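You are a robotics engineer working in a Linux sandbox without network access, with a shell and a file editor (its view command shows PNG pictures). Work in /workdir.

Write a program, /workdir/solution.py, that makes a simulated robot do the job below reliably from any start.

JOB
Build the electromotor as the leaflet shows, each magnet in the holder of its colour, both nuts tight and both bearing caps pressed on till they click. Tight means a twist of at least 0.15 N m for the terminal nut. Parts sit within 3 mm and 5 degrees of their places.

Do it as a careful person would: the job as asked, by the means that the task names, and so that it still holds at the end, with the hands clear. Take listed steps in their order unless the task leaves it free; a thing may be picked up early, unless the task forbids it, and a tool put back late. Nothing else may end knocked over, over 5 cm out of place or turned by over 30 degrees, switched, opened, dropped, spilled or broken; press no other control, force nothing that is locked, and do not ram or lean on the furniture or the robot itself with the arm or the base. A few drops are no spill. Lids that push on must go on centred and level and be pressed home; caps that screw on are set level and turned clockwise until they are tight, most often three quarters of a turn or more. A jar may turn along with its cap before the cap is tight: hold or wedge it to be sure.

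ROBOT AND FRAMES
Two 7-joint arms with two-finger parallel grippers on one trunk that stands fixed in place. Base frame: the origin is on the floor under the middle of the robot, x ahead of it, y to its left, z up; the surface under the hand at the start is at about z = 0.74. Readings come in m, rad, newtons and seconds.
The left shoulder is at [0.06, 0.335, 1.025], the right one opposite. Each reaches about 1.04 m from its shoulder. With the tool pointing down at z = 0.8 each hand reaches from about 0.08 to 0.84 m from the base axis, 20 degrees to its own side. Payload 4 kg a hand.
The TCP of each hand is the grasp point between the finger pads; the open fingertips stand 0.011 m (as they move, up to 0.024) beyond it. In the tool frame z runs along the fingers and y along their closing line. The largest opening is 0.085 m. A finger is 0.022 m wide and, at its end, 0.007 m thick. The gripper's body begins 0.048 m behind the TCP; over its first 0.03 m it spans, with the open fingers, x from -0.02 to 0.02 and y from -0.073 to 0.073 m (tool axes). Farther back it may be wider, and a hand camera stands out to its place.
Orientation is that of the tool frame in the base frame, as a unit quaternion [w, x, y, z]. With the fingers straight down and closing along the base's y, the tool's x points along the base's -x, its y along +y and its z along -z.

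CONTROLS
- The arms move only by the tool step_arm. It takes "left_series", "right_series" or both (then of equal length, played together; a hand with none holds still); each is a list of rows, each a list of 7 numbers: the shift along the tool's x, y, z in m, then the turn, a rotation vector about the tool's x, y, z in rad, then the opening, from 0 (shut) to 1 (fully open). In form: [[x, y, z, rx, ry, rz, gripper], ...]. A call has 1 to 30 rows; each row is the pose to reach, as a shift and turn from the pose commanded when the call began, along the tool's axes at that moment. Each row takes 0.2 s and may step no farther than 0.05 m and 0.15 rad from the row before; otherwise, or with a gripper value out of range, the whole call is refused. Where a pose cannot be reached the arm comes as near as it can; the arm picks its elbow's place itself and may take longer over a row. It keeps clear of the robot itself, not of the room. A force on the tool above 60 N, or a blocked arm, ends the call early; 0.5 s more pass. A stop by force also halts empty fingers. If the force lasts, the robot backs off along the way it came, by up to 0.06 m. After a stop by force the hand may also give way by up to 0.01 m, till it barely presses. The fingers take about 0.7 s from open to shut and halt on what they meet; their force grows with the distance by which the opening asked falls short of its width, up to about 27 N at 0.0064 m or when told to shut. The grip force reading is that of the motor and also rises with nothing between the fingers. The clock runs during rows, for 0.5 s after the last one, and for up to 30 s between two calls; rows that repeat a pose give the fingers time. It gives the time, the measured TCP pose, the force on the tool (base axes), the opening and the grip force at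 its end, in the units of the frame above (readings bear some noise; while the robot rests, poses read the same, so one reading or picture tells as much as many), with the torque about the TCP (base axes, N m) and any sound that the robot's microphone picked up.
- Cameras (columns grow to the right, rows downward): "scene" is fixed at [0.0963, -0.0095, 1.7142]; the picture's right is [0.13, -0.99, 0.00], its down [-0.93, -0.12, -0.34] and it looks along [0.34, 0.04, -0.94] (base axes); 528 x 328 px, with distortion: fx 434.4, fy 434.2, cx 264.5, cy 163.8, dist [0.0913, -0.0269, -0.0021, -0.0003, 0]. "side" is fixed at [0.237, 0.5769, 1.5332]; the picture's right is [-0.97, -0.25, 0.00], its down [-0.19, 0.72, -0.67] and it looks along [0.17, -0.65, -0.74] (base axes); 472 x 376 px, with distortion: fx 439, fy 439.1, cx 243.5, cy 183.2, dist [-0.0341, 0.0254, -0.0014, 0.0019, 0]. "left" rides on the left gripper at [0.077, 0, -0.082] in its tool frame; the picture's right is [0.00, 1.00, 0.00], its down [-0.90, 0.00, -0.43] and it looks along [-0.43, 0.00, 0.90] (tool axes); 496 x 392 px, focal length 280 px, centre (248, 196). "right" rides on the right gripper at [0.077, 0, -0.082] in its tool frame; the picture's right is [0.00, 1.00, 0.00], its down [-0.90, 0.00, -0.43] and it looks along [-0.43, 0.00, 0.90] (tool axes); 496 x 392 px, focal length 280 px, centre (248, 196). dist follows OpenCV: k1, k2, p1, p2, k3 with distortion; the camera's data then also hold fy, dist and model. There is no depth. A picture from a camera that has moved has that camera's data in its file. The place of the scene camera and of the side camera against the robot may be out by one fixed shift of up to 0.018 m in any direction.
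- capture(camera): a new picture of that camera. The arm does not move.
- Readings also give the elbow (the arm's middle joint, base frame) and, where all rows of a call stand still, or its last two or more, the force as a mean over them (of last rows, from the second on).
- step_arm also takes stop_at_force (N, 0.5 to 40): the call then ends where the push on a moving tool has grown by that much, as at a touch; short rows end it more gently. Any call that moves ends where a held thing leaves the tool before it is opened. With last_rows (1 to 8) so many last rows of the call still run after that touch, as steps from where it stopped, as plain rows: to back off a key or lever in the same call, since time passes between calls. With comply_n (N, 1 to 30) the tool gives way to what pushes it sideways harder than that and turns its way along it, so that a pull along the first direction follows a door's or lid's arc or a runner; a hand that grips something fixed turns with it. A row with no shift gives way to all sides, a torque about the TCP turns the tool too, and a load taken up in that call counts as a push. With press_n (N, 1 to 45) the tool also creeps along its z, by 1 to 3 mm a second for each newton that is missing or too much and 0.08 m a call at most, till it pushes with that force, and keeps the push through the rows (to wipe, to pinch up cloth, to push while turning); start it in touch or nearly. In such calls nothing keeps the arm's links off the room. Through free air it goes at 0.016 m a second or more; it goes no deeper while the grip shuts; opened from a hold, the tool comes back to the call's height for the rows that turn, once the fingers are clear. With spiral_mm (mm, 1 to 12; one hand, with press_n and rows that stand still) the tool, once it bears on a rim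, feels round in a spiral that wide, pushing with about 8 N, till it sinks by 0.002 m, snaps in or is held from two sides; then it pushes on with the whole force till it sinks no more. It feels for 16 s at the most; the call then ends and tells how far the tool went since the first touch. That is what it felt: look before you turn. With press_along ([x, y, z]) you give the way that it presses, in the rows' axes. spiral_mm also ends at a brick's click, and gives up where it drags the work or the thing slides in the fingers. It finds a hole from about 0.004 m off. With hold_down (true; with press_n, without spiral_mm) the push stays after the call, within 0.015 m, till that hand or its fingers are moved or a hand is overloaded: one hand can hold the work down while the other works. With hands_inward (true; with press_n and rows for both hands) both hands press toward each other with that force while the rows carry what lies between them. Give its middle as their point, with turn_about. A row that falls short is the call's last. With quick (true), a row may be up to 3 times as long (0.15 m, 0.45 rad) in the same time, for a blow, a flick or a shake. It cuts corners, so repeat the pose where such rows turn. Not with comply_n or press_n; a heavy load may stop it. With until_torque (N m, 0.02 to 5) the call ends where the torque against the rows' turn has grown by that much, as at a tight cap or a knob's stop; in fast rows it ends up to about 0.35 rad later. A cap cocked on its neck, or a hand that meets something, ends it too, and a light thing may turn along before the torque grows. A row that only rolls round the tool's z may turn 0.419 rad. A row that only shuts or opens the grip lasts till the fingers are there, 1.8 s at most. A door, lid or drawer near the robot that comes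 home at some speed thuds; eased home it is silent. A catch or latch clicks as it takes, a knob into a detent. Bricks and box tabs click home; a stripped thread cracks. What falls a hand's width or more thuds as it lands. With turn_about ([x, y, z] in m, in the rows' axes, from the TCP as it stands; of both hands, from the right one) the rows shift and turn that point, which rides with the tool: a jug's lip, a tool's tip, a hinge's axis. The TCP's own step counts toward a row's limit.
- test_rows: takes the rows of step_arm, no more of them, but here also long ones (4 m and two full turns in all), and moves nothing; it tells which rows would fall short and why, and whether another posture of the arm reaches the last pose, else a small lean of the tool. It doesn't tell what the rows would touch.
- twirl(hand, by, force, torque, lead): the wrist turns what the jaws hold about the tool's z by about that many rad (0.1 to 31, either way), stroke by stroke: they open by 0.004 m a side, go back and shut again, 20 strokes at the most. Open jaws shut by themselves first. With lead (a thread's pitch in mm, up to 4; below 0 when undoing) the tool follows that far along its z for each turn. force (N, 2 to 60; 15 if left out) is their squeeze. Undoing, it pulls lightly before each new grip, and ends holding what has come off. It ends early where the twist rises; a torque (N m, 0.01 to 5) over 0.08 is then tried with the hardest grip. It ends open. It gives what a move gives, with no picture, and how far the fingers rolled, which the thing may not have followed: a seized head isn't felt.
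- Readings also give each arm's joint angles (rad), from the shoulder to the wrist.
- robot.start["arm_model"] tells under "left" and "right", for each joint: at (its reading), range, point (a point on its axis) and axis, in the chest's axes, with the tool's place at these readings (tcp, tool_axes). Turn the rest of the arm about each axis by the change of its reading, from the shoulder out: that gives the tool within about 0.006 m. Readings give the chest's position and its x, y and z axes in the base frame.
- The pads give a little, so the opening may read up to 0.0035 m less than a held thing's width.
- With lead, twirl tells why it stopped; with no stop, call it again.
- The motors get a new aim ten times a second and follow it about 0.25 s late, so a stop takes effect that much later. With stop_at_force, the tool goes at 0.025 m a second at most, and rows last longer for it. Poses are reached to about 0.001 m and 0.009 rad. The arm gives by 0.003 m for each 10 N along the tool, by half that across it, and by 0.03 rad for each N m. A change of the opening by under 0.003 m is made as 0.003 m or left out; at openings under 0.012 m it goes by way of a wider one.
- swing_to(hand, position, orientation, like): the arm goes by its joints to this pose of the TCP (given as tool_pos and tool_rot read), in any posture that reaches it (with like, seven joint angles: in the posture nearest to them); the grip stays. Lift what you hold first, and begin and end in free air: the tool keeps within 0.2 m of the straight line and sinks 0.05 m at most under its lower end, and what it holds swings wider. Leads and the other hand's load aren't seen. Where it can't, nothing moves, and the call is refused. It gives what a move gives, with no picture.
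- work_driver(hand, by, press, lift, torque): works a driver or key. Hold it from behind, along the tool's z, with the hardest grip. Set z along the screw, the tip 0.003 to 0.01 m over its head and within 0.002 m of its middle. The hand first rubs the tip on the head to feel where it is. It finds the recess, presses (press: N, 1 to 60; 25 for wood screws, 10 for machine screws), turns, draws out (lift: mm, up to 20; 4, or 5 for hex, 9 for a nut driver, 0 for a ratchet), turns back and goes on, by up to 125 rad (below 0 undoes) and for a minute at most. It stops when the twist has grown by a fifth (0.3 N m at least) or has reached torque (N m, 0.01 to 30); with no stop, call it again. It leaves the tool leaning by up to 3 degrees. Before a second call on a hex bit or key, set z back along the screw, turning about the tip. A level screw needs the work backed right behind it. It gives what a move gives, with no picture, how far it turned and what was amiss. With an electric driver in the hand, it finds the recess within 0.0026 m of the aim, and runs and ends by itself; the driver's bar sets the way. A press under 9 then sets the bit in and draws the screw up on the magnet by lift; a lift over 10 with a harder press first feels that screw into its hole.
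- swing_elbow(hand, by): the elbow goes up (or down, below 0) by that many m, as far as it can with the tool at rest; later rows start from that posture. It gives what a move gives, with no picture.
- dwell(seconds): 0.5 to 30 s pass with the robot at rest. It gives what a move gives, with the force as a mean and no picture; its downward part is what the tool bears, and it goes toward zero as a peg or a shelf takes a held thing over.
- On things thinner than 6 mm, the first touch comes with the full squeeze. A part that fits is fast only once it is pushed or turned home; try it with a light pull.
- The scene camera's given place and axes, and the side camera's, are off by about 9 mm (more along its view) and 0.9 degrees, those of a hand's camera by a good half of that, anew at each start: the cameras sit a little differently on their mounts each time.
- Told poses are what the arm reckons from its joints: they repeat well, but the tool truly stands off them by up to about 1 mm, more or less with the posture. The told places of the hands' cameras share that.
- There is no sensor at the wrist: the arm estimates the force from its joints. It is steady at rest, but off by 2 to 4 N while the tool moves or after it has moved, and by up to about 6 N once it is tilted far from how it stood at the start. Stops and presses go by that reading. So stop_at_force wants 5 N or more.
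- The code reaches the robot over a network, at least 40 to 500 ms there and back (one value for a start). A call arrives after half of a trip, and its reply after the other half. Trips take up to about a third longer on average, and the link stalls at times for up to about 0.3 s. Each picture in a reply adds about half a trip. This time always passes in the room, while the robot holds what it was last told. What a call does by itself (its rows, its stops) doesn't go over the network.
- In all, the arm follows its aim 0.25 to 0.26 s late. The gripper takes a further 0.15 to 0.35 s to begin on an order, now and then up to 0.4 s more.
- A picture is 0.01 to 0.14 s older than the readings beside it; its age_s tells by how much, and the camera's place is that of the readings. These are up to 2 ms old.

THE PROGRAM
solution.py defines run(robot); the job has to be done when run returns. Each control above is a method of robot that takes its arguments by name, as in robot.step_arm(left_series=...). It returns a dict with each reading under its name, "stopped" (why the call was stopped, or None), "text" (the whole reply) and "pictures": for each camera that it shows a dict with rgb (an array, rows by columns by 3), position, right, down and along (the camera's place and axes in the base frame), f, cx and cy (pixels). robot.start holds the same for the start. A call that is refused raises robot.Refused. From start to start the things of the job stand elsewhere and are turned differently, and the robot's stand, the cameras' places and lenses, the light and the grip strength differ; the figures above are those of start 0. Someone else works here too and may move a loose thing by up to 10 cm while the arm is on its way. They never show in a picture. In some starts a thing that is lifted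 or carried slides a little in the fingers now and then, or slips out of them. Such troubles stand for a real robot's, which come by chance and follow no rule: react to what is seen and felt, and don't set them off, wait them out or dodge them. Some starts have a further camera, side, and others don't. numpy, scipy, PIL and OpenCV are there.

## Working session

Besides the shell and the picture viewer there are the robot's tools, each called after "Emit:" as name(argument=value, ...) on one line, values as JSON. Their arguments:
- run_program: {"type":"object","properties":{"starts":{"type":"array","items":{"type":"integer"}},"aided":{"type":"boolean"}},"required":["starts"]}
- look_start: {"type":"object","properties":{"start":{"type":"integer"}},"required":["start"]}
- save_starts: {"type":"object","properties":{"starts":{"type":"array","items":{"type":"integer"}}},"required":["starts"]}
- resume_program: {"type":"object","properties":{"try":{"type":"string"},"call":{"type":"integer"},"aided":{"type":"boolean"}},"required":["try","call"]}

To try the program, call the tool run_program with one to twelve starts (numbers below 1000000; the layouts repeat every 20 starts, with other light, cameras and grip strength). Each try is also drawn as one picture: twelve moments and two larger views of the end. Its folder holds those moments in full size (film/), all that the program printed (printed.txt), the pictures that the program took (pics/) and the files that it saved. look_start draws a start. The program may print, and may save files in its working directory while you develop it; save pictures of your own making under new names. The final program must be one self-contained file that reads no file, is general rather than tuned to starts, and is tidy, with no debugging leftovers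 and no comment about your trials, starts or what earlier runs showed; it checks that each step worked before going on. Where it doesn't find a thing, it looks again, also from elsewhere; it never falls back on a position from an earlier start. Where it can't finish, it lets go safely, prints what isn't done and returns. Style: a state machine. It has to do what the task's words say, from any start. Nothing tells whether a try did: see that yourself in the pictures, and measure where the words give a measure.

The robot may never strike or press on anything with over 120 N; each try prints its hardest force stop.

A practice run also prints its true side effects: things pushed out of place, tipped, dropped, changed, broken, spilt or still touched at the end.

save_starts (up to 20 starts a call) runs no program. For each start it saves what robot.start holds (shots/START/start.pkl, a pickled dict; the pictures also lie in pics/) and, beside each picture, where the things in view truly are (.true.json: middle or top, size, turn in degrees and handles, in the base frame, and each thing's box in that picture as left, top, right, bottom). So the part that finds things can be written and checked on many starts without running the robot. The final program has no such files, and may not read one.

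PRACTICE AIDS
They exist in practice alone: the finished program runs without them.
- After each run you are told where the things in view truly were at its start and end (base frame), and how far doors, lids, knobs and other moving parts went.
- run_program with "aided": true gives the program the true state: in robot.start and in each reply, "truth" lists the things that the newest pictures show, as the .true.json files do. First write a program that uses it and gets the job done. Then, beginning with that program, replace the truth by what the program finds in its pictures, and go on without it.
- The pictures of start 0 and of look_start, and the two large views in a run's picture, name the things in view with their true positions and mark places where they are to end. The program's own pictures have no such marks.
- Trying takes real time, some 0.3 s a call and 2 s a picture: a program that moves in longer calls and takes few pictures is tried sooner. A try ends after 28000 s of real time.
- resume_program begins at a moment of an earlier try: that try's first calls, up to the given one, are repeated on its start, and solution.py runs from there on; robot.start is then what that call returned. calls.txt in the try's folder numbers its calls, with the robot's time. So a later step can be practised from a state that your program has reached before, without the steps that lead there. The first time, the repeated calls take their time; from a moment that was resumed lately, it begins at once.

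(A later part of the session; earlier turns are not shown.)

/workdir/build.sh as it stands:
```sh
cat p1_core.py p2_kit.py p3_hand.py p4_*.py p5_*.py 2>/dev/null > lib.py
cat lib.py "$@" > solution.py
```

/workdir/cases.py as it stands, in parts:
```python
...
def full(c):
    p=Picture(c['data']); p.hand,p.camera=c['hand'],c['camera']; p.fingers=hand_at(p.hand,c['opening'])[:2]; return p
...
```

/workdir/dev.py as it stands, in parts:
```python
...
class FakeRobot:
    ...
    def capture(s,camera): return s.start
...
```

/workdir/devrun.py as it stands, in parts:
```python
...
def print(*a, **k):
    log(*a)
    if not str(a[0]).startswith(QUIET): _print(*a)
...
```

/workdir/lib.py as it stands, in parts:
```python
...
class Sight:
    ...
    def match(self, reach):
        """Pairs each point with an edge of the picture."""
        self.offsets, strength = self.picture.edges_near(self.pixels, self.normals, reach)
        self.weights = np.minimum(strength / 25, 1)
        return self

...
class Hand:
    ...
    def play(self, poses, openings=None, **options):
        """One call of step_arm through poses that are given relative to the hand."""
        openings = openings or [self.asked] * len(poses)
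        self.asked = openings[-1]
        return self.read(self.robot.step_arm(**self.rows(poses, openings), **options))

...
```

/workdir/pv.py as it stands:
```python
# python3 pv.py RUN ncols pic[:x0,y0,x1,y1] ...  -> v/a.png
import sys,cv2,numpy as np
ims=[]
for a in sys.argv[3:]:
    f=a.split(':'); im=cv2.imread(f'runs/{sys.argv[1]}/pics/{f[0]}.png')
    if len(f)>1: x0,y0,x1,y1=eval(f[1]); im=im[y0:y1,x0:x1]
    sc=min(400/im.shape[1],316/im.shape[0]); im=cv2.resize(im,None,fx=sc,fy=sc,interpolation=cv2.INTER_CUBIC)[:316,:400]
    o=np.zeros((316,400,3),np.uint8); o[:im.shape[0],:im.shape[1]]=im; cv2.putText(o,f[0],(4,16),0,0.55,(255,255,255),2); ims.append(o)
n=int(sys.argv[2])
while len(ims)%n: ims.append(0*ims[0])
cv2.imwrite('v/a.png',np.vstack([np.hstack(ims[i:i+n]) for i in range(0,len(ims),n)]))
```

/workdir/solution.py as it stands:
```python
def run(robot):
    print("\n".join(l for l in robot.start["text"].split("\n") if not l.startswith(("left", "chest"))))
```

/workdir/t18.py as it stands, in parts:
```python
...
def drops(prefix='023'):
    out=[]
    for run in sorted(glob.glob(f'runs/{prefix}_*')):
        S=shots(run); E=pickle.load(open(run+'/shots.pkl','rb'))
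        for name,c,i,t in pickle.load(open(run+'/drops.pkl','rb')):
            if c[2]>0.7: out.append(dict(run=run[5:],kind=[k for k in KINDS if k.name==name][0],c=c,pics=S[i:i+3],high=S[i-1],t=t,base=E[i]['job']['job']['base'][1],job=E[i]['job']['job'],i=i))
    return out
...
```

Emit:
resume_program(try="037_start210", call=135, aided=true)

```text
start 210: the program ran to its end; ended at 294 s after 0 calls; force stops 0; side effects: dcm nut is still touched; picture: runs/040_start210/film.png
truly, at the start (base frame, m): bearing post middle [0.44, 0.22, 0.789], turned -90.0 degrees; bearing post middle [0.44, 0.155, 0.789], turned -90.0 degrees; wound armature middle [0.61, -0.223, 0.787], turned 0.0 degrees; red magnet block middle [0.59, 0.225, 0.785], turned -90.0 degrees; blue magnet block middle [0.59, 0.15, 0.785], turned -90.0 degrees; brush holder middle [0.494, -0.165, 0.79], turned -90.0 degrees; brush holder middle [0.494, -0.22, 0.79], turned -90.0 degrees; bearing cap middle [0.51, 0.22, 0.772], turned -90.0 degrees; bearing cap middle [0.51, 0.155, 0.772], turned -90.0 degrees; terminal nut middle [0.43, -0.28, 0.772], turned -90.0 degrees; terminal nut middle [0.495, -0.28, 0.772], turned -90.0 degrees; motor base middle [0.52, -0.015, 0.786], turned -90.0 degrees; electromotor board middle [0.525, -0.025, 0.765], turned -90.0 degrees
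truly, at the end (base frame, m): bearing post middle [0.521, 0.04, 0.805], turned -90.0 degrees; bearing post middle [0.52, -0.072, 0.805], turned -91.0 degrees; wound armature middle [0.61, -0.223, 0.787], turned 0.0 degrees; red magnet block middle [0.59, 0.225, 0.785], turned -90.0 degrees; blue magnet block middle [0.59, 0.15, 0.785], turned -90.0 degrees; brush holder middle [0.49, -0.052, 0.806], turned -90.0 degrees; brush holder middle [0.551, -0.053, 0.806], turned 89.0 degrees; bearing cap middle [0.51, 0.22, 0.772], turned -90.0 degrees; bearing cap middle [0.51, 0.155, 0.772], turned -90.0 degrees; terminal nut middle [0.43, -0.28, 0.772], turned -90.0 degrees; terminal nut middle [0.476, -0.052, 0.8], turned -89.0 degrees; motor base middle [0.52, -0.014, 0.786], turned -90.0 degrees; electromotor board middle [0.525, -0.025, 0.765], turned -90.0 degrees; electromotor leaflet middle [0.83, -0.025, 0.873], turned -79.0 degrees
t: 293.5
right_tool_pos: [0.4782, -0.0488, 0.8323]
right_tool_rot: [-0.007, 0.847, -0.531, 0.003]
right_force: [0.7, 1.8, 0.0]
right_moment: [-0.25, 0.08, 0.06]
right_opening: 0.0084
right_grip_force: 0.0
right_joint angles: [1.255, 1.021, 1.267, 1.649, -1.031, 1.262, -0.895]
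right_elbow: [0.1821, 0.011, 1.2398]
right joints allow a turn about the tool's z of: [2.269, -5.585]
stopped in row 9 (right hand): the held thing left the tool; the commanded pose is now the measured one
```

View /workdir/v/a.png

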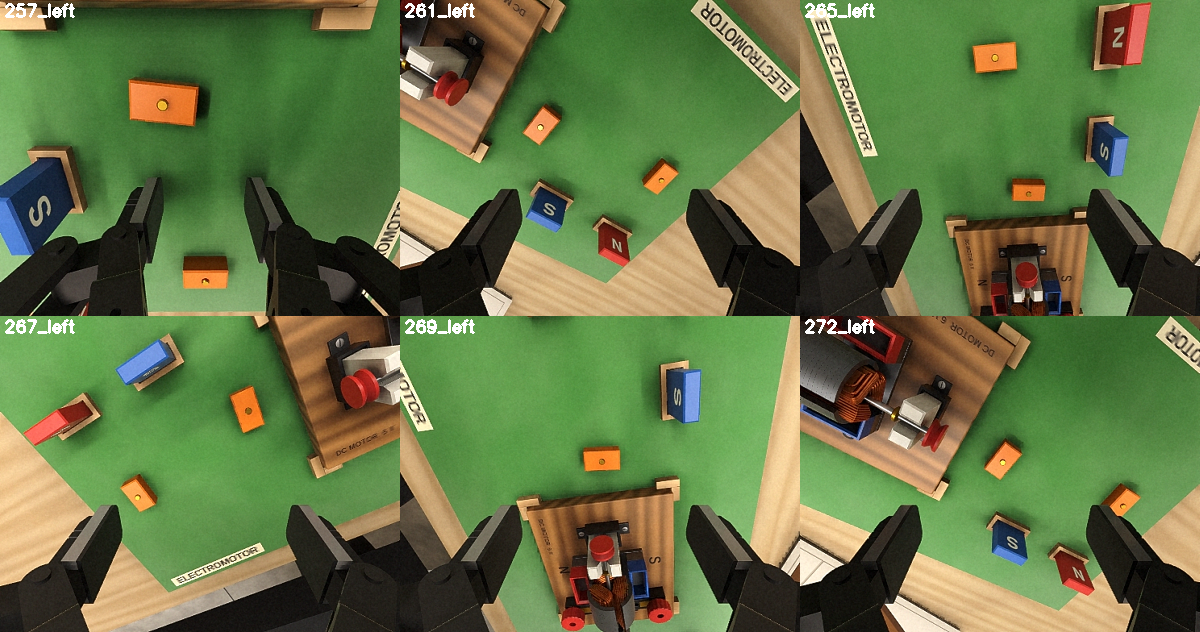

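```bash
cd /workdir && sh build.sh && cmp solution.py solution.clean036.bak && echo same
```

```text
same
```

Emit:
run_program(starts=[300,321,342,363,384,405,426,447,468,489,510,531])

```text
start 300: the program ran to its end; ended at 687 s after 287 calls; force stops 0; side effects: none; picture: runs/041_start300/film.png
truly, at the start (base frame, m): bearing post middle [0.34, 0.27, 0.789], turned -90.0 degrees; bearing post middle [0.34, 0.205, 0.789], turned -90.0 degrees; wound armature middle [0.51, -0.173, 0.787], turned 0.0 degrees; red magnet block middle [0.49, 0.275, 0.785], turned -90.0 degrees; blue magnet block middle [0.49, 0.2, 0.785], turned -90.0 degrees; brush holder middle [0.394, -0.115, 0.79], turned -90.0 degrees; brush holder middle [0.394, -0.17, 0.79], turned -90.0 degrees; bearing cap middle [0.41, 0.27, 0.772], turned -90.0 degrees; bearing cap middle [0.41, 0.205, 0.772], turned -90.0 degrees; terminal nut middle [0.33, -0.23, 0.772], turned -90.0 degrees; terminal nut middle [0.395, -0.23, 0.772], turned -90.0 degrees; motor base middle [0.42, 0.035, 0.786], turned -90.0 degrees; electromotor board middle [0.425, 0.025, 0.765], turned -90.0 degrees; electromotor leaflet middle [0.727, -0.065, 0.873], turned -97.0 degrees
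truly, at the end (base frame, m): bearing post middle [0.42, 0.09, 0.805], turned -90.0 degrees; bearing post middle [0.421, -0.023, 0.805], turned -90.0 degrees; wound armature middle [0.421, 0.037, 0.819], turned 0.0 degrees; red magnet block middle [0.394, 0.045, 0.815], turned -90.0 degrees; blue magnet block middle [0.446, 0.045, 0.815], turned -90.0 degrees; brush holder middle [0.391, -0.003, 0.806], turned -90.0 degrees; brush holder middle [0.45, -0.003, 0.806], turned 90.0 degrees; bearing cap middle [0.42, 0.09, 0.832], turned -90.0 degrees; bearing cap middle [0.421, -0.023, 0.832], turned -90.0 degrees; terminal nut middle [0.464, -0.003, 0.8], turned -177.0 degrees; terminal nut middle [0.376, -0.003, 0.8], turned -117.0 degrees; motor base middle [0.42, 0.035, 0.786], turned -90.0 degrees; electromotor board middle [0.425, 0.025, 0.765], turned -90.0 degrees; electromotor leaflet middle [0.727, -0.065, 0.873], turned -97.0 degrees

start 321: the program ran to its end; ended at 726 s after 308 calls; force stops 0; side effects: none; picture: runs/041_start321/film.png
truly, at the start (base frame, m): bearing post middle [0.39, 0.17, 0.789], turned -90.0 degrees; bearing post middle [0.39, 0.105, 0.789], turned -90.0 degrees; wound armature middle [0.56, -0.273, 0.787], turned 0.0 degrees; red magnet block middle [0.54, 0.175, 0.785], turned -90.0 degrees; blue magnet block middle [0.54, 0.1, 0.785], turned -90.0 degrees; brush holder middle [0.444, -0.215, 0.79], turned -90.0 degrees; brush holder middle [0.444, -0.27, 0.79], turned -90.0 degrees; bearing cap middle [0.46, 0.17, 0.772], turned -90.0 degrees; bearing cap middle [0.46, 0.105, 0.772], turned -90.0 degrees; terminal nut middle [0.38, -0.33, 0.772], turned -90.0 degrees; terminal nut middle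 [0.445, -0.33, 0.772], turned -90.0 degrees; motor base middle [0.47, -0.065, 0.786], turned -90.0 degrees; electromotor board middle [0.475, -0.075, 0.765], turned -90.0 degrees
truly, at the end (base frame, m): bearing post middle [0.471, -0.011, 0.805], turned -90.0 degrees; bearing post middle [0.47, -0.123, 0.805], turned -90.0 degrees; wound armature middle [0.471, -0.064, 0.819], turned 0.0 degrees; red magnet block middle [0.445, -0.055, 0.815], turned -90.0 degrees; blue magnet block middle [0.497, -0.056, 0.815], turned -91.0 degrees; brush holder middle [0.44, -0.103, 0.806], turned -91.0 degrees; brush holder middle [0.501, -0.103, 0.806], turned 90.0 degrees; bearing cap middle [0.471, -0.011, 0.832], turned -90.0 degrees; bearing cap middle [0.47, -0.123, 0.832], turned -90.0 degrees; terminal nut middle [0.514, -0.103, 0.8], turned -175.0 degrees; terminal nut middle [0.426, -0.103, 0.8], turned 148.0 degrees; motor base middle [0.47, -0.065, 0.786], turned -90.0 degrees; electromotor board middle [0.475, -0.075, 0.765], turned -90.0 degrees; electromotor leaflet middle [0.793, -0.076, 0.873], turned -105.0 degrees
trouble: the right arm was stopped: stopped in row 8 (right hand): the held thing left the tool; the commanded pose is now the measured one

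start 342: the program ran to its end; ended at 701 s after 308 calls; force stops 0; side effects: none; picture: runs/041_start342/film.png
truly, at the start (base frame, m): bearing post middle [0.39, 0.22, 0.789], turned -90.0 degrees; bearing post middle [0.39, 0.155, 0.789], turned -90.0 degrees; wound armature middle [0.56, -0.223, 0.787], turned 0.0 degrees; red magnet block middle [0.54, 0.225, 0.785], turned -90.0 degrees; blue magnet block middle [0.54, 0.15, 0.785], turned -90.0 degrees; brush holder middle [0.444, -0.165, 0.79], turned -90.0 degrees; brush holder middle [0.444, -0.22, 0.79], turned -90.0 degrees; bearing cap middle [0.46, 0.22, 0.772], turned -90.0 degrees; bearing cap middle [0.46, 0.155, 0.772], turned -90.0 degrees; terminal nut middle [0.38, -0.28, 0.772], turned -90.0 degrees; terminal nut middle [0.445, -0.28, 0.772], turned -90.0 degrees; motor base middle [0.47, -0.015, 0.786], turned -90.0 degrees; electromotor board middle [0.475, -0.025, 0.765], turned -90.0 degrees; electromotor leaflet middle [0.785, 0.06, 0.873], turned -100.0 degrees
truly, at the end (base frame, m): bearing post middle [0.471, 0.04, 0.805], turned -91.0 degrees; bearing post middle [0.47, -0.073, 0.805], turned -90.0 degrees; wound armature middle [0.471, -0.013, 0.819], turned -1.0 degrees; red magnet block middle [0.444, -0.005, 0.815], turned -90.0 degrees; blue magnet block middle [0.496, -0.005, 0.815], turned -91.0 degrees; brush holder middle [0.44, -0.053, 0.806], turned -89.0 degrees; brush holder middle [0.501, -0.053, 0.806], turned 89.0 degrees; bearing cap middle [0.471, 0.04, 0.832], turned -91.0 degrees; bearing cap middle [0.47, -0.073, 0.832], turned -90.0 degrees; terminal nut middle [0.514, -0.053, 0.8], turned -177.0 degrees; terminal nut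 middle [0.426, -0.053, 0.8], turned -120.0 degrees; motor base middle [0.47, -0.015, 0.786], turned -90.0 degrees; electromotor board middle [0.475, -0.025, 0.765], turned -90.0 degrees; electromotor leaflet middle [0.785, 0.06, 0.873], turned -100.0 degrees
trouble: the right arm was stopped: stopped in row 6 (right hand): the held thing left the tool; the commanded pose is now the measured one

start 363: the program ran to its end; ended at 625 s after 288 calls; force stops 0; side effects: none; picture: runs/041_start363/film.png
truly, at the start (base frame, m): bearing post middle [0.34, 0.27, 0.789], turned -90.0 degrees; bearing post middle [0.34, 0.205, 0.789], turned -90.0 degrees; wound armature middle [0.51, -0.173, 0.787], turned 0.0 degrees; red magnet block middle [0.49, 0.275, 0.785], turned -90.0 degrees; blue magnet block middle [0.49, 0.2, 0.785], turned -90.0 degrees; brush holder middle [0.394, -0.115, 0.79], turned -90.0 degrees; brush holder middle [0.394, -0.17, 0.79], turned -90.0 degrees; bearing cap middle [0.41, 0.27, 0.772], turned -90.0 degrees; bearing cap middle [0.41, 0.205, 0.772], turned -90.0 degrees; terminal nut middle [0.33, -0.23, 0.772], turned -90.0 degrees; terminal nut middle [0.395, -0.23, 0.772], turned -90.0 degrees; motor base middle [0.42, 0.035, 0.786], turned -90.0 degrees; electromotor board middle [0.425, 0.025, 0.765], turned -90.0 degrees; electromotor leaflet middle [0.732, 0.142, 0.873], turned -101.0 degrees
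truly, at the end (base frame, m): bearing post middle [0.42, 0.09, 0.805], turned -90.0 degrees; bearing post middle [0.421, -0.023, 0.805], turned -90.0 degrees; wound armature middle [0.421, 0.036, 0.819], turned 0.0 degrees; red magnet block middle [0.394, 0.045, 0.815], turned -89.0 degrees; blue magnet block middle [0.446, 0.045, 0.815], turned -89.0 degrees; brush holder middle [0.391, -0.003, 0.806], turned -89.0 degrees; brush holder middle [0.451, -0.002, 0.806], turned 91.0 degrees; bearing cap middle [0.42, 0.09, 0.832], turned -90.0 degrees; bearing cap middle [0.421, -0.023, 0.832], turned -90.0 degrees; terminal nut middle [0.465, -0.003, 0.8], turned -153.0 degrees; terminal nut middle [0.377, -0.003, 0.8], turned -101.0 degrees; motor base middle [0.42, 0.035, 0.786], turned -90.0 degrees; electromotor board middle [0.425, 0.025, 0.765], turned -90.0 degrees; electromotor leaflet middle [0.732, 0.142, 0.873], turned -101.0 degrees

start 384: the program ran to its end; ended at 659 s after 288 calls; force stops 0; side effects: none; picture: runs/041_start384/film.png
truly, at the start (base frame, m): bearing post middle [0.44, 0.32, 0.789], turned -90.0 degrees; bearing post middle [0.44, 0.255, 0.789], turned -90.0 degrees; wound armature middle [0.61, -0.123, 0.787], turned 0.0 degrees; red magnet block middle [0.59, 0.325, 0.785], turned -90.0 degrees; blue magnet block middle [0.59, 0.25, 0.785], turned -90.0 degrees; brush holder middle [0.494, -0.065, 0.79], turned -90.0 degrees; brush holder middle [0.494, -0.12, 0.79], turned -90.0 degrees; bearing cap middle [0.51, 0.32, 0.772], turned -90.0 degrees; bearing cap middle [0.51, 0.255, 0.772], turned -90.0 degrees; terminal nut middle [0.43, -0.18, 0.772], turned -90.0 degrees; terminal nut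 middle [0.495, -0.18, 0.772], turned -90.0 degrees; motor base middle [0.52, 0.085, 0.786], turned -90.0 degrees; electromotor board middle [0.525, 0.075, 0.765], turned -90.0 degrees; electromotor leaflet middle [0.812, 0.033, 0.873], turned -87.0 degrees
truly, at the end (base frame, m): bearing post middle [0.52, 0.14, 0.805], turned -90.0 degrees; bearing post middle [0.52, 0.027, 0.805], turned -90.0 degrees; wound armature middle [0.52, 0.086, 0.819], turned 0.0 degrees; red magnet block middle [0.494, 0.095, 0.815], turned -90.0 degrees; blue magnet block middle [0.546, 0.095, 0.815], turned -90.0 degrees; brush holder middle [0.49, 0.047, 0.806], turned -90.0 degrees; brush holder middle [0.55, 0.047, 0.806], turned 91.0 degrees; bearing cap middle [0.52, 0.14, 0.832], turned -90.0 degrees; bearing cap middle [0.52, 0.027, 0.832], turned -90.0 degrees; terminal nut middle [0.564, 0.047, 0.8], turned -179.0 degrees; terminal nut middle [0.476, 0.047, 0.8], turned -118.0 degrees; motor base middle [0.52, 0.085, 0.786], turned -90.0 degrees; electromotor board middle [0.525, 0.075, 0.765], turned -90.0 degrees; electromotor leaflet middle [0.812, 0.033, 0.873], turned -87.0 degrees

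start 405: the program ran to its end; ended at 620 s after 291 calls; force stops 0; side effects: none; picture: runs/041_start405/film.png
truly, at the start (base frame, m): bearing post middle [0.34, 0.22, 0.789], turned -90.0 degrees; bearing post middle [0.34, 0.155, 0.789], turned -90.0 degrees; wound armature middle [0.51, -0.223, 0.787], turned 0.0 degrees; red magnet block middle [0.49, 0.225, 0.785], turned -90.0 degrees; blue magnet block middle [0.49, 0.15, 0.785], turned -90.0 degrees; brush holder middle [0.394, -0.165, 0.79], turned -90.0 degrees; brush holder middle [0.394, -0.22, 0.79], turned -90.0 degrees; bearing cap middle [0.41, 0.22, 0.772], turned -90.0 degrees; bearing cap middle [0.41, 0.155, 0.772], turned -90.0 degrees; terminal nut middle [0.33, -0.28, 0.772], turned -90.0 degrees; terminal nut middle [0.395, -0.28, 0.772], turned -90.0 degrees; motor base middle [0.42, -0.015, 0.786], turned -90.0 degrees; electromotor board middle [0.425, -0.025, 0.765], turned -90.0 degrees; electromotor leaflet middle [0.704, 0.101, 0.873], turned -93.0 degrees
truly, at the end (base frame, m): bearing post middle [0.42, 0.04, 0.805], turned -90.0 degrees; bearing post middle [0.421, -0.073, 0.805], turned -90.0 degrees; wound armature middle [0.421, -0.013, 0.819], turned 0.0 degrees; red magnet block middle [0.394, -0.005, 0.815], turned -90.0 degrees; blue magnet block middle [0.446, -0.005, 0.815], turned -90.0 degrees; brush holder middle [0.39, -0.054, 0.806], turned -89.0 degrees; brush holder middle [0.451, -0.053, 0.806], turned 91.0 degrees; bearing cap middle [0.42, 0.04, 0.832], turned -90.0 degrees; bearing cap middle [0.421, -0.073, 0.832], turned -90.0 degrees; terminal nut middle [0.464, -0.053, 0.8], turned -148.0 degrees; terminal nut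 middle [0.376, -0.053, 0.8], turned -103.0 degrees; electromotor leaflet middle [0.704, 0.101, 0.873], turned -93.0 degrees; motor base middle [0.42, -0.015, 0.786], turned -90.0 degrees; electromotor board middle [0.425, -0.025, 0.765], turned -90.0 degrees

start 426: the program ran to its end; ended at 657 s after 290 calls; force stops 0; side effects: none; picture: runs/041_start426/film.png
truly, at the start (base frame, m): bearing post middle [0.34, 0.27, 0.789], turned -90.0 degrees; bearing post middle [0.34, 0.205, 0.789], turned -90.0 degrees; wound armature middle [0.51, -0.173, 0.787], turned 0.0 degrees; red magnet block middle [0.49, 0.275, 0.785], turned -90.0 degrees; blue magnet block middle [0.49, 0.2, 0.785], turned -90.0 degrees; brush holder middle [0.394, -0.115, 0.79], turned -90.0 degrees; brush holder middle [0.394, -0.17, 0.79], turned -90.0 degrees; bearing cap middle [0.41, 0.27, 0.772], turned -90.0 degrees; bearing cap middle [0.41, 0.205, 0.772], turned -90.0 degrees; terminal nut middle [0.33, -0.23, 0.772], turned -90.0 degrees; terminal nut middle [0.395, -0.23, 0.772], turned -90.0 degrees; motor base middle [0.42, 0.035, 0.786], turned -90.0 degrees; electromotor board middle [0.425, 0.025, 0.765], turned -90.0 degrees; electromotor leaflet middle [0.7, 0.084, 0.873], turned -91.0 degrees
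truly, at the end (base frame, m): bearing post middle [0.42, 0.089, 0.805], turned -90.0 degrees; bearing post middle [0.42, -0.024, 0.805], turned -90.0 degrees; wound armature middle [0.42, 0.036, 0.819], turned 0.0 degrees; red magnet block middle [0.394, 0.044, 0.815], turned -90.0 degrees; blue magnet block middle [0.446, 0.044, 0.815], turned -90.0 degrees; brush holder middle [0.39, -0.004, 0.806], turned -89.0 degrees; brush holder middle [0.451, -0.003, 0.806], turned 91.0 degrees; bearing cap middle [0.42, 0.089, 0.832], turned -90.0 degrees; bearing cap middle [0.42, -0.024, 0.832], turned -90.0 degrees; terminal nut middle [0.464, -0.003, 0.8], turned -162.0 degrees; terminal nut middle [0.376, -0.004, 0.8], turned -101.0 degrees; motor base middle [0.42, 0.035, 0.786], turned -90.0 degrees; electromotor board middle [0.425, 0.025, 0.765], turned -90.0 degrees; electromotor leaflet middle [0.7, 0.084, 0.873], turned -91.0 degrees

start 447: the program ran to its end; ended at 874 s after 370 calls; force stops 0; side effects: none; picture: runs/041_start447/film.png
truly, at the start (base frame, m): bearing post middle [0.39, 0.22, 0.789], turned -90.0 degrees; bearing post middle [0.39, 0.155, 0.789], turned -90.0 degrees; wound armature middle [0.56, -0.223, 0.787], turned 0.0 degrees; red magnet block middle [0.54, 0.225, 0.785], turned -90.0 degrees; blue magnet block middle [0.54, 0.15, 0.785], turned -90.0 degrees; brush holder middle [0.444, -0.165, 0.79], turned -90.0 degrees; brush holder middle [0.444, -0.22, 0.79], turned -90.0 degrees; bearing cap middle [0.46, 0.22, 0.772], turned -90.0 degrees; bearing cap middle [0.46, 0.155, 0.772], turned -90.0 degrees; terminal nut middle [0.38, -0.28, 0.772], turned -90.0 degrees; terminal nut middle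 [0.445, -0.28, 0.772], turned -90.0 degrees; motor base middle [0.47, -0.015, 0.786], turned -90.0 degrees; electromotor board middle [0.475, -0.025, 0.765], turned -90.0 degrees
truly, at the end (base frame, m): bearing post middle [0.471, 0.04, 0.805], turned -90.0 degrees; bearing post middle [0.47, -0.073, 0.805], turned -90.0 degrees; wound armature middle [0.471, -0.014, 0.819], turned 0.0 degrees; red magnet block middle [0.444, -0.005, 0.815], turned -91.0 degrees; blue magnet block middle [0.497, -0.006, 0.815], turned -91.0 degrees; brush holder middle [0.44, -0.053, 0.806], turned -90.0 degrees; brush holder middle [0.5, -0.053, 0.806], turned 90.0 degrees; bearing cap middle [0.471, 0.04, 0.832], turned -90.0 degrees; bearing cap middle [0.47, -0.073, 0.832], turned -91.0 degrees; terminal nut middle [0.514, -0.053, 0.8], turned -163.0 degrees; terminal nut middle [0.426, -0.053, 0.8], turned -88.0 degrees; motor base middle [0.47, -0.015, 0.786], turned -90.0 degrees; electromotor board middle [0.475, -0.025, 0.765], turned -90.0 degrees; electromotor leaflet middle [0.793, 0.054, 0.873], turned -79.0 degrees
trouble: the left arm was stopped: stopped in row 4 (left hand): the held thing left the tool; the commanded pose is now the measured one
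trouble: the left arm was stopped: stopped in row 4 (left hand): the held thing left the tool; the commanded pose is now the measured one

start 468: the program ran to its end; ended at 685 s after 290 calls; force stops 0; side effects: none; picture: runs/041_start468/film.png
truly, at the start (base frame, m): bearing post middle [0.34, 0.27, 0.789], turned -90.0 degrees; bearing post middle [0.34, 0.205, 0.789], turned -90.0 degrees; wound armature middle [0.51, -0.173, 0.787], turned 0.0 degrees; red magnet block middle [0.49, 0.275, 0.785], turned -90.0 degrees; blue magnet block middle [0.49, 0.2, 0.785], turned -90.0 degrees; brush holder middle [0.394, -0.115, 0.79], turned -90.0 degrees; brush holder middle [0.394, -0.17, 0.79], turned -90.0 degrees; bearing cap middle [0.41, 0.27, 0.772], turned -90.0 degrees; bearing cap middle [0.41, 0.205, 0.772], turned -90.0 degrees; terminal nut middle [0.33, -0.23, 0.772], turned -90.0 degrees; terminal nut middle [0.395, -0.23, 0.772], turned -90.0 degrees; motor base middle [0.42, 0.035, 0.786], turned -90.0 degrees; electromotor board middle [0.425, 0.025, 0.765], turned -90.0 degrees; electromotor leaflet middle [0.739, -0.033, 0.873], turned -90.0 degrees
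truly, at the end (base frame, m): bearing post middle [0.42, 0.089, 0.805], turned -90.0 degrees; bearing post middle [0.42, -0.023, 0.805], turned -90.0 degrees; wound armature middle [0.42, 0.037, 0.819], turned 0.0 degrees; red magnet block middle [0.394, 0.044, 0.815], turned -90.0 degrees; blue magnet block middle [0.446, 0.045, 0.815], turned -89.0 degrees; brush holder middle [0.39, -0.003, 0.806], turned -91.0 degrees; brush holder middle [0.45, -0.003, 0.806], turned 90.0 degrees; bearing cap middle [0.42, 0.089, 0.832], turned -90.0 degrees; bearing cap middle [0.42, -0.023, 0.832], turned -90.0 degrees; terminal nut middle [0.464, -0.003, 0.8], turned -170.0 degrees; terminal nut middle [0.376, -0.003, 0.8], turned -105.0 degrees; motor base middle [0.42, 0.035, 0.786], turned -90.0 degrees; electromotor board middle [0.425, 0.025, 0.765], turned -90.0 degrees; electromotor leaflet middle [0.739, -0.033, 0.873], turned -90.0 degrees

start 489: the program ran to its end; ended at 735 s after 334 calls; force stops 0; side effects: none; picture: runs/041_start489/film.png
truly, at the start (base frame, m): bearing post middle [0.39, 0.27, 0.789], turned -90.0 degrees; bearing post middle [0.39, 0.205, 0.789], turned -90.0 degrees; wound armature middle [0.56, -0.173, 0.787], turned 0.0 degrees; red magnet block middle [0.54, 0.275, 0.785], turned -90.0 degrees; blue magnet block middle [0.54, 0.2, 0.785], turned -90.0 degrees; brush holder middle [0.444, -0.115, 0.79], turned -90.0 degrees; brush holder middle [0.444, -0.17, 0.79], turned -90.0 degrees; bearing cap middle [0.46, 0.27, 0.772], turned -90.0 degrees; bearing cap middle [0.46, 0.205, 0.772], turned -90.0 degrees; terminal nut middle [0.38, -0.23, 0.772], turned -90.0 degrees; terminal nut middle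 [0.445, -0.23, 0.772], turned -90.0 degrees; motor base middle [0.47, 0.035, 0.786], turned -90.0 degrees; electromotor board middle [0.475, 0.025, 0.765], turned -90.0 degrees; electromotor leaflet middle [0.764, 0.112, 0.873], turned -90.0 degrees
truly, at the end (base frame, m): bearing post middle [0.47, 0.09, 0.805], turned -90.0 degrees; bearing post middle [0.471, -0.023, 0.805], turned -90.0 degrees; wound armature middle [0.471, 0.037, 0.819], turned 0.0 degrees; red magnet block middle [0.444, 0.045, 0.815], turned -90.0 degrees; blue magnet block middle [0.496, 0.045, 0.815], turned -90.0 degrees; brush holder middle [0.441, -0.003, 0.806], turned -91.0 degrees; brush holder middle [0.5, -0.003, 0.806], turned 89.0 degrees; bearing cap middle [0.47, 0.09, 0.832], turned -90.0 degrees; bearing cap middle [0.471, -0.023, 0.832], turned -89.0 degrees; terminal nut middle [0.514, -0.003, 0.8], turned 114.0 degrees; terminal nut middle [0.426, -0.003, 0.8], turned -98.0 degrees; motor base middle [0.47, 0.035, 0.786], turned -90.0 degrees; electromotor board middle [0.475, 0.025, 0.765], turned -90.0 degrees; electromotor leaflet middle [0.764, 0.112, 0.873], turned -90.0 degrees
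trouble: the right arm was stopped: stopped in row 7 (right hand): the held thing left the tool; the commanded pose is now the measured one
trouble: the bearing cap is not between the fingers

start 510: the program ran to its end; ended at 703 s after 291 calls; force stops 0; side effects: none; picture: runs/041_start510/film.png
truly, at the start (base frame, m): bearing post middle [0.44, 0.22, 0.789], turned -90.0 degrees; bearing post middle [0.44, 0.155, 0.789], turned -90.0 degrees; wound armature middle [0.61, -0.223, 0.787], turned 0.0 degrees; red magnet block middle [0.59, 0.225, 0.785], turned -90.0 degrees; blue magnet block middle [0.59, 0.15, 0.785], turned -90.0 degrees; brush holder middle [0.494, -0.165, 0.79], turned -90.0 degrees; brush holder middle [0.494, -0.22, 0.79], turned -90.0 degrees; bearing cap middle [0.51, 0.22, 0.772], turned -90.0 degrees; bearing cap middle [0.51, 0.155, 0.772], turned -90.0 degrees; terminal nut middle [0.43, -0.28, 0.772], turned -90.0 degrees; terminal nut middle [0.495, -0.28, 0.772], turned -90.0 degrees; motor base middle [0.52, -0.015, 0.786], turned -90.0 degrees; electromotor board middle [0.525, -0.025, 0.765], turned -90.0 degrees
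truly, at the end (base frame, m): bearing post middle [0.521, 0.04, 0.805], turned -90.0 degrees; bearing post middle [0.52, -0.073, 0.805], turned -90.0 degrees; wound armature middle [0.521, -0.013, 0.819], turned 0.0 degrees; red magnet block middle [0.494, -0.005, 0.815], turned -90.0 degrees; blue magnet block middle [0.546, -0.005, 0.815], turned -90.0 degrees; brush holder middle [0.49, -0.053, 0.806], turned -90.0 degrees; brush holder middle [0.55, -0.053, 0.806], turned 90.0 degrees; bearing cap middle [0.521, 0.04, 0.832], turned -91.0 degrees; bearing cap middle [0.52, -0.073, 0.832], turned -90.0 degrees; terminal nut middle [0.564, -0.053, 0.8], turned -148.0 degrees; terminal nut middle [0.476, -0.053, 0.8], turned -118.0 degrees; motor base middle [0.52, -0.015, 0.786], turned -90.0 degrees; electromotor board middle [0.525, -0.025, 0.765], turned -90.0 degrees; electromotor leaflet middle [0.83, -0.025, 0.873], turned -79.0 degrees

start 531: the program ran to its end; ended at 947 s after 393 calls; force stops 0; side effects: none; picture: runs/041_start531/film.png
truly, at the start (base frame, m): bearing post middle [0.34, 0.32, 0.789], turned -90.0 degrees; bearing post middle [0.34, 0.255, 0.789], turned -90.0 degrees; wound armature middle [0.51, -0.123, 0.787], turned 0.0 degrees; red magnet block middle [0.49, 0.325, 0.785], turned -90.0 degrees; blue magnet block middle [0.49, 0.25, 0.785], turned -90.0 degrees; brush holder middle [0.394, -0.065, 0.79], turned -90.0 degrees; brush holder middle [0.394, -0.12, 0.79], turned -90.0 degrees; bearing cap middle [0.41, 0.32, 0.772], turned -90.0 degrees; bearing cap middle [0.41, 0.255, 0.772], turned -90.0 degrees; terminal nut middle [0.33, -0.18, 0.772], turned -90.0 degrees; terminal nut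 middle [0.395, -0.18, 0.772], turned -90.0 degrees; motor base middle [0.42, 0.085, 0.786], turned -90.0 degrees; electromotor board middle [0.425, 0.075, 0.765], turned -90.0 degrees; electromotor leaflet middle [0.72, 0.045, 0.873], turned -94.0 degrees
truly, at the end (base frame, m): bearing post middle [0.42, 0.14, 0.805], turned -90.0 degrees; bearing post middle [0.42, 0.027, 0.805], turned -90.0 degrees; wound armature middle [0.42, 0.087, 0.819], turned 0.0 degrees; red magnet block middle [0.394, 0.095, 0.815], turned -89.0 degrees; blue magnet block middle [0.446, 0.095, 0.815], turned -90.0 degrees; brush holder middle [0.39, 0.047, 0.806], turned -91.0 degrees; brush holder middle [0.451, 0.047, 0.806], turned 90.0 degrees; bearing cap middle [0.42, 0.14, 0.832], turned -90.0 degrees; bearing cap middle [0.42, 0.027, 0.832], turned -90.0 degrees; terminal nut middle [0.464, 0.047, 0.8], turned 174.0 degrees; terminal nut middle [0.376, 0.047, 0.8], turned -118.0 degrees; motor base middle [0.42, 0.085, 0.786], turned -90.0 degrees; electromotor board middle [0.425, 0.075, 0.765], turned -90.0 degrees; electromotor leaflet middle [0.72, 0.045, 0.873], turned -94.0 degrees
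trouble: the left arm was stopped: stopped in row 4 (left hand): the held thing left the tool; the commanded pose is now the measured one
```

```bash
cd /workdir; cat > drops.py <<'E'
# python3 drops.py RUN... : picture before each drop -> v/a.png
import sys,glob,cv2,numpy as np,os
ims=[]
for run in sys.argv[1:]:
    C=[l.split() for l in open(f'runs/{run}/calls.txt')]; t=np.array([float(c[1]) for c in C]); k=[c[3] for c in C]
    pics=[p for p in sorted(glob.glob(f'runs/{run}/pics/*.png')) if not os.path.basename(p).startswith('000')]
    caps=[i for i in range(len(C)) if k[i]=='capture']; dt=np.diff(t,prepend=0); lat=np.median(dt[caps])
    for j,i in enumerate(caps[2:-1],2):
        n=caps[j+1]-i-1
        if k[i-1]=='step_arm' and k[i-2]=='capture' and 3<=n<=7 and any(dt[m]<0.92+lat*.75 and k[m]=='step_arm' for m in range(i+2,min(i+4,i+n+1))):
            im=cv2.resize(cv2.imread(pics[j])[100:340,100:396],(200,162)); cv2.putText(im,f'{run[-3:]} {pics[j][-13:-4]} +{n}',(2,14),0,0.45,(255,255,255),1); ims.append(im)
print(len(ims))
while len(ims)%6: ims.append(0*ims[0])
cv2.imwrite('v/a.png',np.vstack([np.hstack(ims[i:i+6]) for i in range(0,len(ims),6)]))
E
python3 drops.py 036_start201 037_start211 037_start218 037_start219 041_start321 041_start342 041_start447 041_start489 041_start531
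```

```text
2
```

View /workdir/v/a.png

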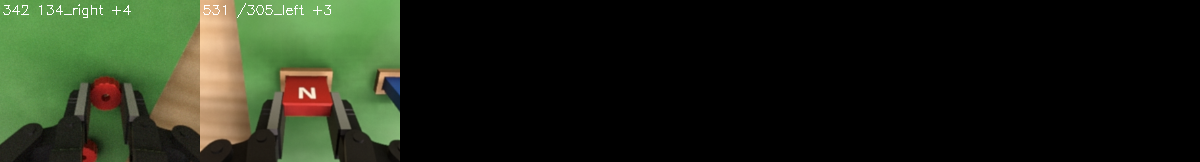

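```bash
cd /workdir && cat > drops.py <<'E'
# python3 drops.py RUN... : picture before each drop -> v/a.png
import sys,glob,cv2,numpy as np,os
ims=[]
for run in sys.argv[1:]:
    C=[l.split() for l in open(f'runs/{run}/calls.txt')]; k=[c[3] for c in C]; t=np.array([float(c[1]) for c in C]); dt=np.diff(t,prepend=0)
    pics=[p for p in sorted(glob.glob(f'runs/{run}/pics/*.png')) if not os.path.basename(p).startswith('000')]
    caps=[i for i in range(len(C)) if k[i]=='capture']
    I=[cv2.imread(p) for p in pics]
    def dark(im): return im[260:390].max(2)<70
    for side in 'left','right':
        own=[j for j,p in enumerate(pics) if side in p]; full=dark(I[own[0]])&dark(I[own[1]])&dark(I[own[2]])&dark(I[own[5]])
        isopen={j:(dark(I[j])&full).sum()/full.sum()>.93 for j in own}
        for a,b,c in zip(own,own[1:],own[2:]):
            if isopen[c] and not isopen[b] and not isopen[a] and caps[b]-caps[a]==2 and caps[c]-caps[b]>3:
                im=cv2.resize(I[b][100:340,100:396],(200,162)); cv2.putText(im,f'{run[-3:]} {os.path.basename(pics[b])[:5]} '+' '.join(f'{x:.1f}' for x in dt[caps[b]+1:caps[b]+4]),(2,14),0,0.42,(255,255,255),1); ims.append(im)
print(len(ims))
while len(ims)%6: ims.append(0*ims[0])
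cv2.imwrite('v/a.png',np.vstack([np.hstack(ims[i:i+6]) for i in range(0,len(ims),6)]))
E
python3 drops.py 036_start201 037_start211 037_start218 037_start219 041_start321 041_start342 041_start447 041_start489 041_start531
```

```text
10
```

View /workdir/v/a.png

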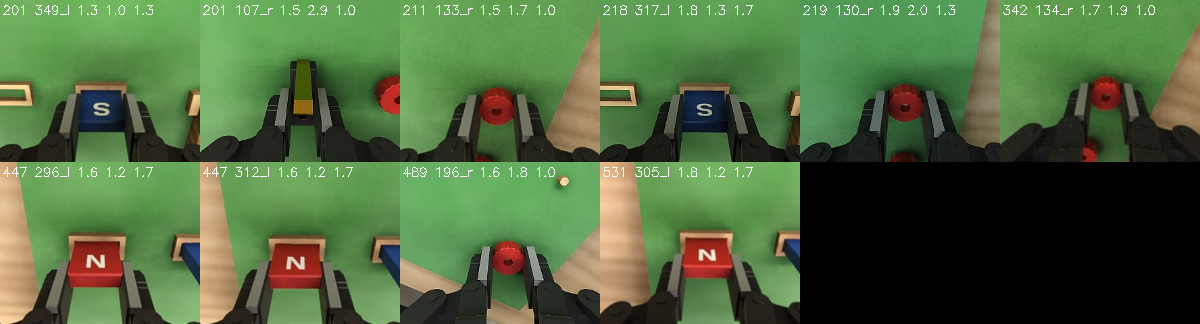

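```bash
cd /workdir; python3 - <<'E'
import glob,re,collections,numpy as np
np.set_printoptions(precision=2,suppress=True,linewidth=200)
D=collections.defaultdict(list)
for f in sorted(glob.glob('runs/02[3-9]*/log.txt')+glob.glob('runs/03*/log.txt')):
    kind=None;st=None;first=False
    for l in open(f):
        m=re.match(r'(\w+) call \d+ t=\S+ (.*?) (left|right) ',l)
        if m: st,kind=m.group(1),m.group(2); first=st=='align'
        elif first and l.startswith('     in hand'):
            v=[float(x) for x in re.findall(r'-?\d+\.\d*',l)]; D[kind].append(v[:6]); first=False
for k,v in D.items():
    v=np.array(v); print(k,len(v),'median',np.median(v,0),'p80 abs',np.percentile(abs(v),80,axis=0),'>1.5mm',(np.linalg.norm(v[:,:3],axis=1)>1.5).sum())
E
grep -n "capture" runs/041_start447/calls.txt | sed -n 58,64p | tr '\n' ';'; ls runs/041_start447/pics | grep png | tail -n +5 | grep -n "296_\|312_"
```

```text
bearing post 123 median [-0.2   0.01  0.2   0.01  0.06  0.01] p80 abs [0.32 0.06 0.35 0.13 0.16 0.16] >1.5mm 5
brush holder 108 median [ 0.04 -0.01 -0.05  0.01  0.    0.02] p80 abs [0.17 0.09 0.19 0.09 0.15 0.14] >1.5mm 1
terminal nut 96 median [ 0.    0.   -0.1   0.05  0.14 -0.12] p80 abs [0.35 0.06 0.47 0.35 0.51 0.37] >1.5mm 1
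armature 44 median [-0.01  0.01 -0.01  0.04  0.01 -0.03] p80 abs [0.03 0.03 0.04 0.11 0.05 0.05] >1.5mm 2
bearing cap 83 median [ 0.1   0.   -0.13 -0.02 -0.08 -0.02] p80 abs [0.33 0.04 0.45 0.22 0.53 0.19] >1.5mm 2
red magnet 44 median [ 0.01  0.   -0.02 -0.01  0.01 -0.02] p80 abs [0.1  0.05 0.13 0.17 0.25 0.14] >1.5mm 1
blue magnet 43 median [-0.38 -0.03  0.53  0.03 -0.19 -0.03] p80 abs [0.58 0.08 0.97 0.21 0.45 0.32] >1.5mm 6
245:245 620.6 s capture;248:248 626.0 s capture;250:250 628.5 s capture;254:254 633.2 s capture;256:256 637.5 s capture;259:259 646.0 s capture;261:261 650.4 s capture;60:296_left.png
66:312_left.png
```

```bash
cd /workdir && cat > solution.py <<'E'
def run(robot):
    print(robot.start["text"][:0], robot.start.get("left_tool_pos"))
    for k in range(12):
        r = robot.step_arm(left_series=[[0, 0, -0.01, 0, 0, 0, 0]] * 2)
        print(r["t"], r["left_tool_pos"], r["left_opening"], r["left_grip_force"], r["left_force"], r["stopped"])
        robot.capture(camera="left")
        if r["stopped"]:
            break
E
```

```text
(no output)
```

Emit:
resume_program(try="041_start447", call=250, aided=true)

```text
start 447: the program ran to its end; ended at 632 s after 4 calls; force stops 0; side effects: none; picture: runs/042_start447/film.png
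truly, at the start (base frame, m): bearing post middle [0.39, 0.22, 0.789], turned -90.0 degrees; bearing post middle [0.39, 0.155, 0.789], turned -90.0 degrees; wound armature middle [0.56, -0.223, 0.787], turned 0.0 degrees; red magnet block middle [0.54, 0.225, 0.785], turned -90.0 degrees; blue magnet block middle [0.54, 0.15, 0.785], turned -90.0 degrees; brush holder middle [0.444, -0.165, 0.79], turned -90.0 degrees; brush holder middle [0.444, -0.22, 0.79], turned -90.0 degrees; bearing cap middle [0.46, 0.22, 0.772], turned -90.0 degrees; bearing cap middle [0.46, 0.155, 0.772], turned -90.0 degrees; terminal nut middle [0.38, -0.28, 0.772], turned -90.0 degrees; terminal nut middle [0.445, -0.28, 0.772], turned -90.0 degrees; motor base middle [0.47, -0.015, 0.786], turned -90.0 degrees; electromotor board middle [0.475, -0.025, 0.765], turned -90.0 degrees
truly, at the end (base frame, m): bearing post middle [0.471, 0.04, 0.805], turned -90.0 degrees; bearing post middle [0.47, -0.073, 0.805], turned -90.0 degrees; wound armature middle [0.471, -0.013, 0.819], turned 0.0 degrees; red magnet block middle [0.54, 0.225, 0.785], turned -90.0 degrees; blue magnet block middle [0.54, 0.15, 0.785], turned -90.0 degrees; brush holder middle [0.44, -0.053, 0.806], turned -90.0 degrees; brush holder middle [0.5, -0.053, 0.806], turned 90.0 degrees; bearing cap middle [0.471, 0.04, 0.832], turned -90.0 degrees; bearing cap middle [0.47, -0.073, 0.832], turned -91.0 degrees; terminal nut middle [0.514, -0.053, 0.8], turned -163.0 degrees; terminal nut middle [0.426, -0.053, 0.8], turned -88.0 degrees; motor base middle [0.47, -0.015, 0.786], turned -90.0 degrees; electromotor board middle [0.475, -0.025, 0.765], turned -90.0 degrees; electromotor leaflet middle [0.793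, 0.054, 0.873], turned -79.0 degrees
 [0.5336, 0.2246, 0.8123]
629.8 [0.5337, 0.2245, 0.8226] 0.03 24.2 [-0.2, 0.4, -0.7] None
631.8 [0.5334, 0.2248, 0.8321] 0.0 19.9 [1.2, 0.1, 0.3] stopped in row 2 (left hand): the held thing left the tool; the commanded pose is now the measured one
```

```bash
cd /workdir && ls runs/042_start447/pics | grep png | tr '\n' ' '; cp runs/041_start447/pics/296_left.png runs/042_start447/pics/before.png; python3 pv.py 042_start447 3 before:160,150,336,290 $(ls runs/042_start447/pics | grep png | grep -v "^000\|before" | sed 's/.png/:160,150,336,290/' | tail -2)
```

```text
297_left.png 299_left.png 301_left.png 
```

View /workdir/v/a.png

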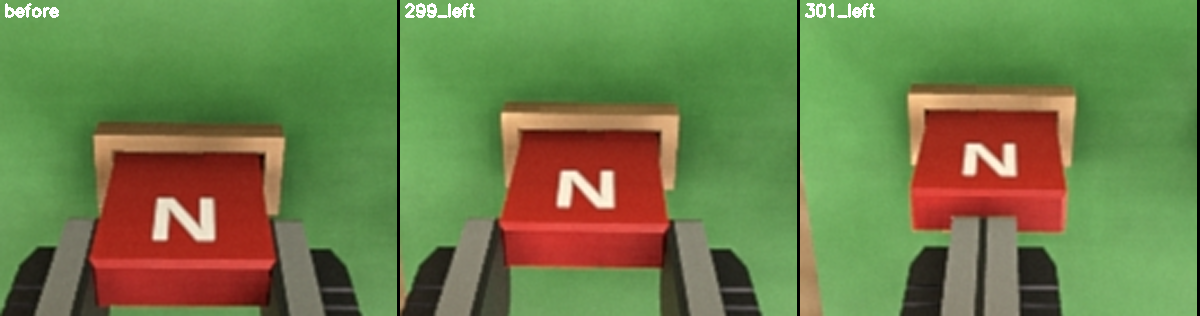

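```bash
cd /workdir && cat > solution.py <<'E'
def run(robot):
    def go(x, z, g, n=2):
        r = robot.step_arm(left_series=[[x, 0, z, 0, 0, 0, g]] * n)
        print(r["t"], r["left_tool_pos"], r["left_opening"], r["left_grip_force"], r["left_force"], r["stopped"])
        return r
    go(0, 0, 0.5)
    go(-0.006, 0.006, 0.5)
    go(0, 0, 0)
    robot.capture(camera="left")
    for k in range(4):
        if go(0, -0.01, 0)["stopped"]:
            break
    robot.capture(camera="left")
E
```

```text
(no output)
```

Emit:
resume_program(try="041_start447", call=250, aided=true)

```text
start 447: the program ran to its end; ended at 639 s after 9 calls; force stops 0; side effects: dcm magnet red is still touched; picture: runs/043_start447/film.png
truly, at the start (base frame, m): bearing post middle [0.39, 0.22, 0.789], turned -90.0 degrees; bearing post middle [0.39, 0.155, 0.789], turned -90.0 degrees; wound armature middle [0.56, -0.223, 0.787], turned 0.0 degrees; red magnet block middle [0.54, 0.225, 0.785], turned -90.0 degrees; blue magnet block middle [0.54, 0.15, 0.785], turned -90.0 degrees; brush holder middle [0.444, -0.165, 0.79], turned -90.0 degrees; brush holder middle [0.444, -0.22, 0.79], turned -90.0 degrees; bearing cap middle [0.46, 0.22, 0.772], turned -90.0 degrees; bearing cap middle [0.46, 0.155, 0.772], turned -90.0 degrees; terminal nut middle [0.38, -0.28, 0.772], turned -90.0 degrees; terminal nut middle [0.445, -0.28, 0.772], turned -90.0 degrees; motor base middle [0.47, -0.015, 0.786], turned -90.0 degrees; electromotor board middle [0.475, -0.025, 0.765], turned -90.0 degrees
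truly, at the end (base frame, m): bearing post middle [0.471, 0.04, 0.805], turned -90.0 degrees; bearing post middle [0.47, -0.073, 0.805], turned -90.0 degrees; wound armature middle [0.471, -0.013, 0.819], turned 0.0 degrees; red magnet block middle [0.54, 0.226, 0.825], turned -90.0 degrees; blue magnet block middle [0.54, 0.15, 0.785], turned -90.0 degrees; brush holder middle [0.44, -0.053, 0.806], turned -90.0 degrees; brush holder middle [0.5, -0.053, 0.806], turned 90.0 degrees; bearing cap middle [0.471, 0.04, 0.832], turned -90.0 degrees; bearing cap middle [0.47, -0.073, 0.832], turned -91.0 degrees; terminal nut middle [0.514, -0.053, 0.8], turned -163.0 degrees; terminal nut middle [0.426, -0.053, 0.8], turned -88.0 degrees; motor base middle [0.47, -0.015, 0.786], turned -90.0 degrees; electromotor board middle [0.475, -0.025, 0.765], turned -90.0 degrees; electromotor leaflet middle [0.793, 0.054, 0.873], turned -79.0 degrees
630.2 [0.5336, 0.2246, 0.8122] 0.0432 0.1 [-0.9, 2.0, -0.3] None
631.5 [0.5277, 0.2249, 0.8056] 0.0432 0.0 [1.1, 0.6, 1.9] None
633.5 [0.5277, 0.2249, 0.8056] 0.03 26.1 [1.1, 0.4, 2.2] None
635.4 [0.5274, 0.2248, 0.8161] 0.03 25.9 [0.6, -0.2, -2.8] None
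636.5 [0.5272, 0.225, 0.8258] 0.03 25.8 [0.5, 0.6, -1.1] None
637.7 [0.5274, 0.2248, 0.8361] 0.03 25.8 [0.4, 0.9, -3.3] None
638.9 [0.528, 0.2245, 0.8456] 0.03 25.7 [-0.5, 2.3, -1.7] None
```

```bash
cd /workdir && cat > solution.py <<'E'
import numpy as np
def run(robot):
    last = dict(robot.start)
    home = np.array([0.5336, 0.2246, 0.8122])
    def to(p, g, n=3):
        nonlocal last
        d = np.array(p) - last["left_tool_pos"]
        w, x, y, z = last["left_tool_rot"]
        from scipy.spatial.transform import Rotation
        d = Rotation.from_quat([x, y, z, w]).inv().apply(d)
        last = robot.step_arm(left_series=[[*map(float, d * k / n), 0, 0, 0, g] for k in range(1, n + 1)])
        return last
    rng = np.random.default_rng(1)
    out = []
    for k in range(36):
        off = [0, -0.006, 0.001, 0, -0.002, -0.001][k % 6]
        p = home + [off, 0, 0]
        robot.step_arm(left_series=[[0, 0, 0, 0, 0, 0, 0.5]] * 2)
        to(p, 0.5); to(p, 0.5)
        last = robot.step_arm(left_series=[[0, 0, 0, 0, 0, 0, 0]] * 2)
        r = to(p + [0, 0, 0.022], 0, 2)
        slipped = r["left_opening"] < 0.02
        out.append(f"{off*1000:.0f}:{'SLIP' if slipped else 'ok'}")
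        if not slipped:
            to(p + [0, 0, 0.008], 0, 3); to(p, 0, 4)
    print(" ".join(out))
E
```

```text
(no output)
```

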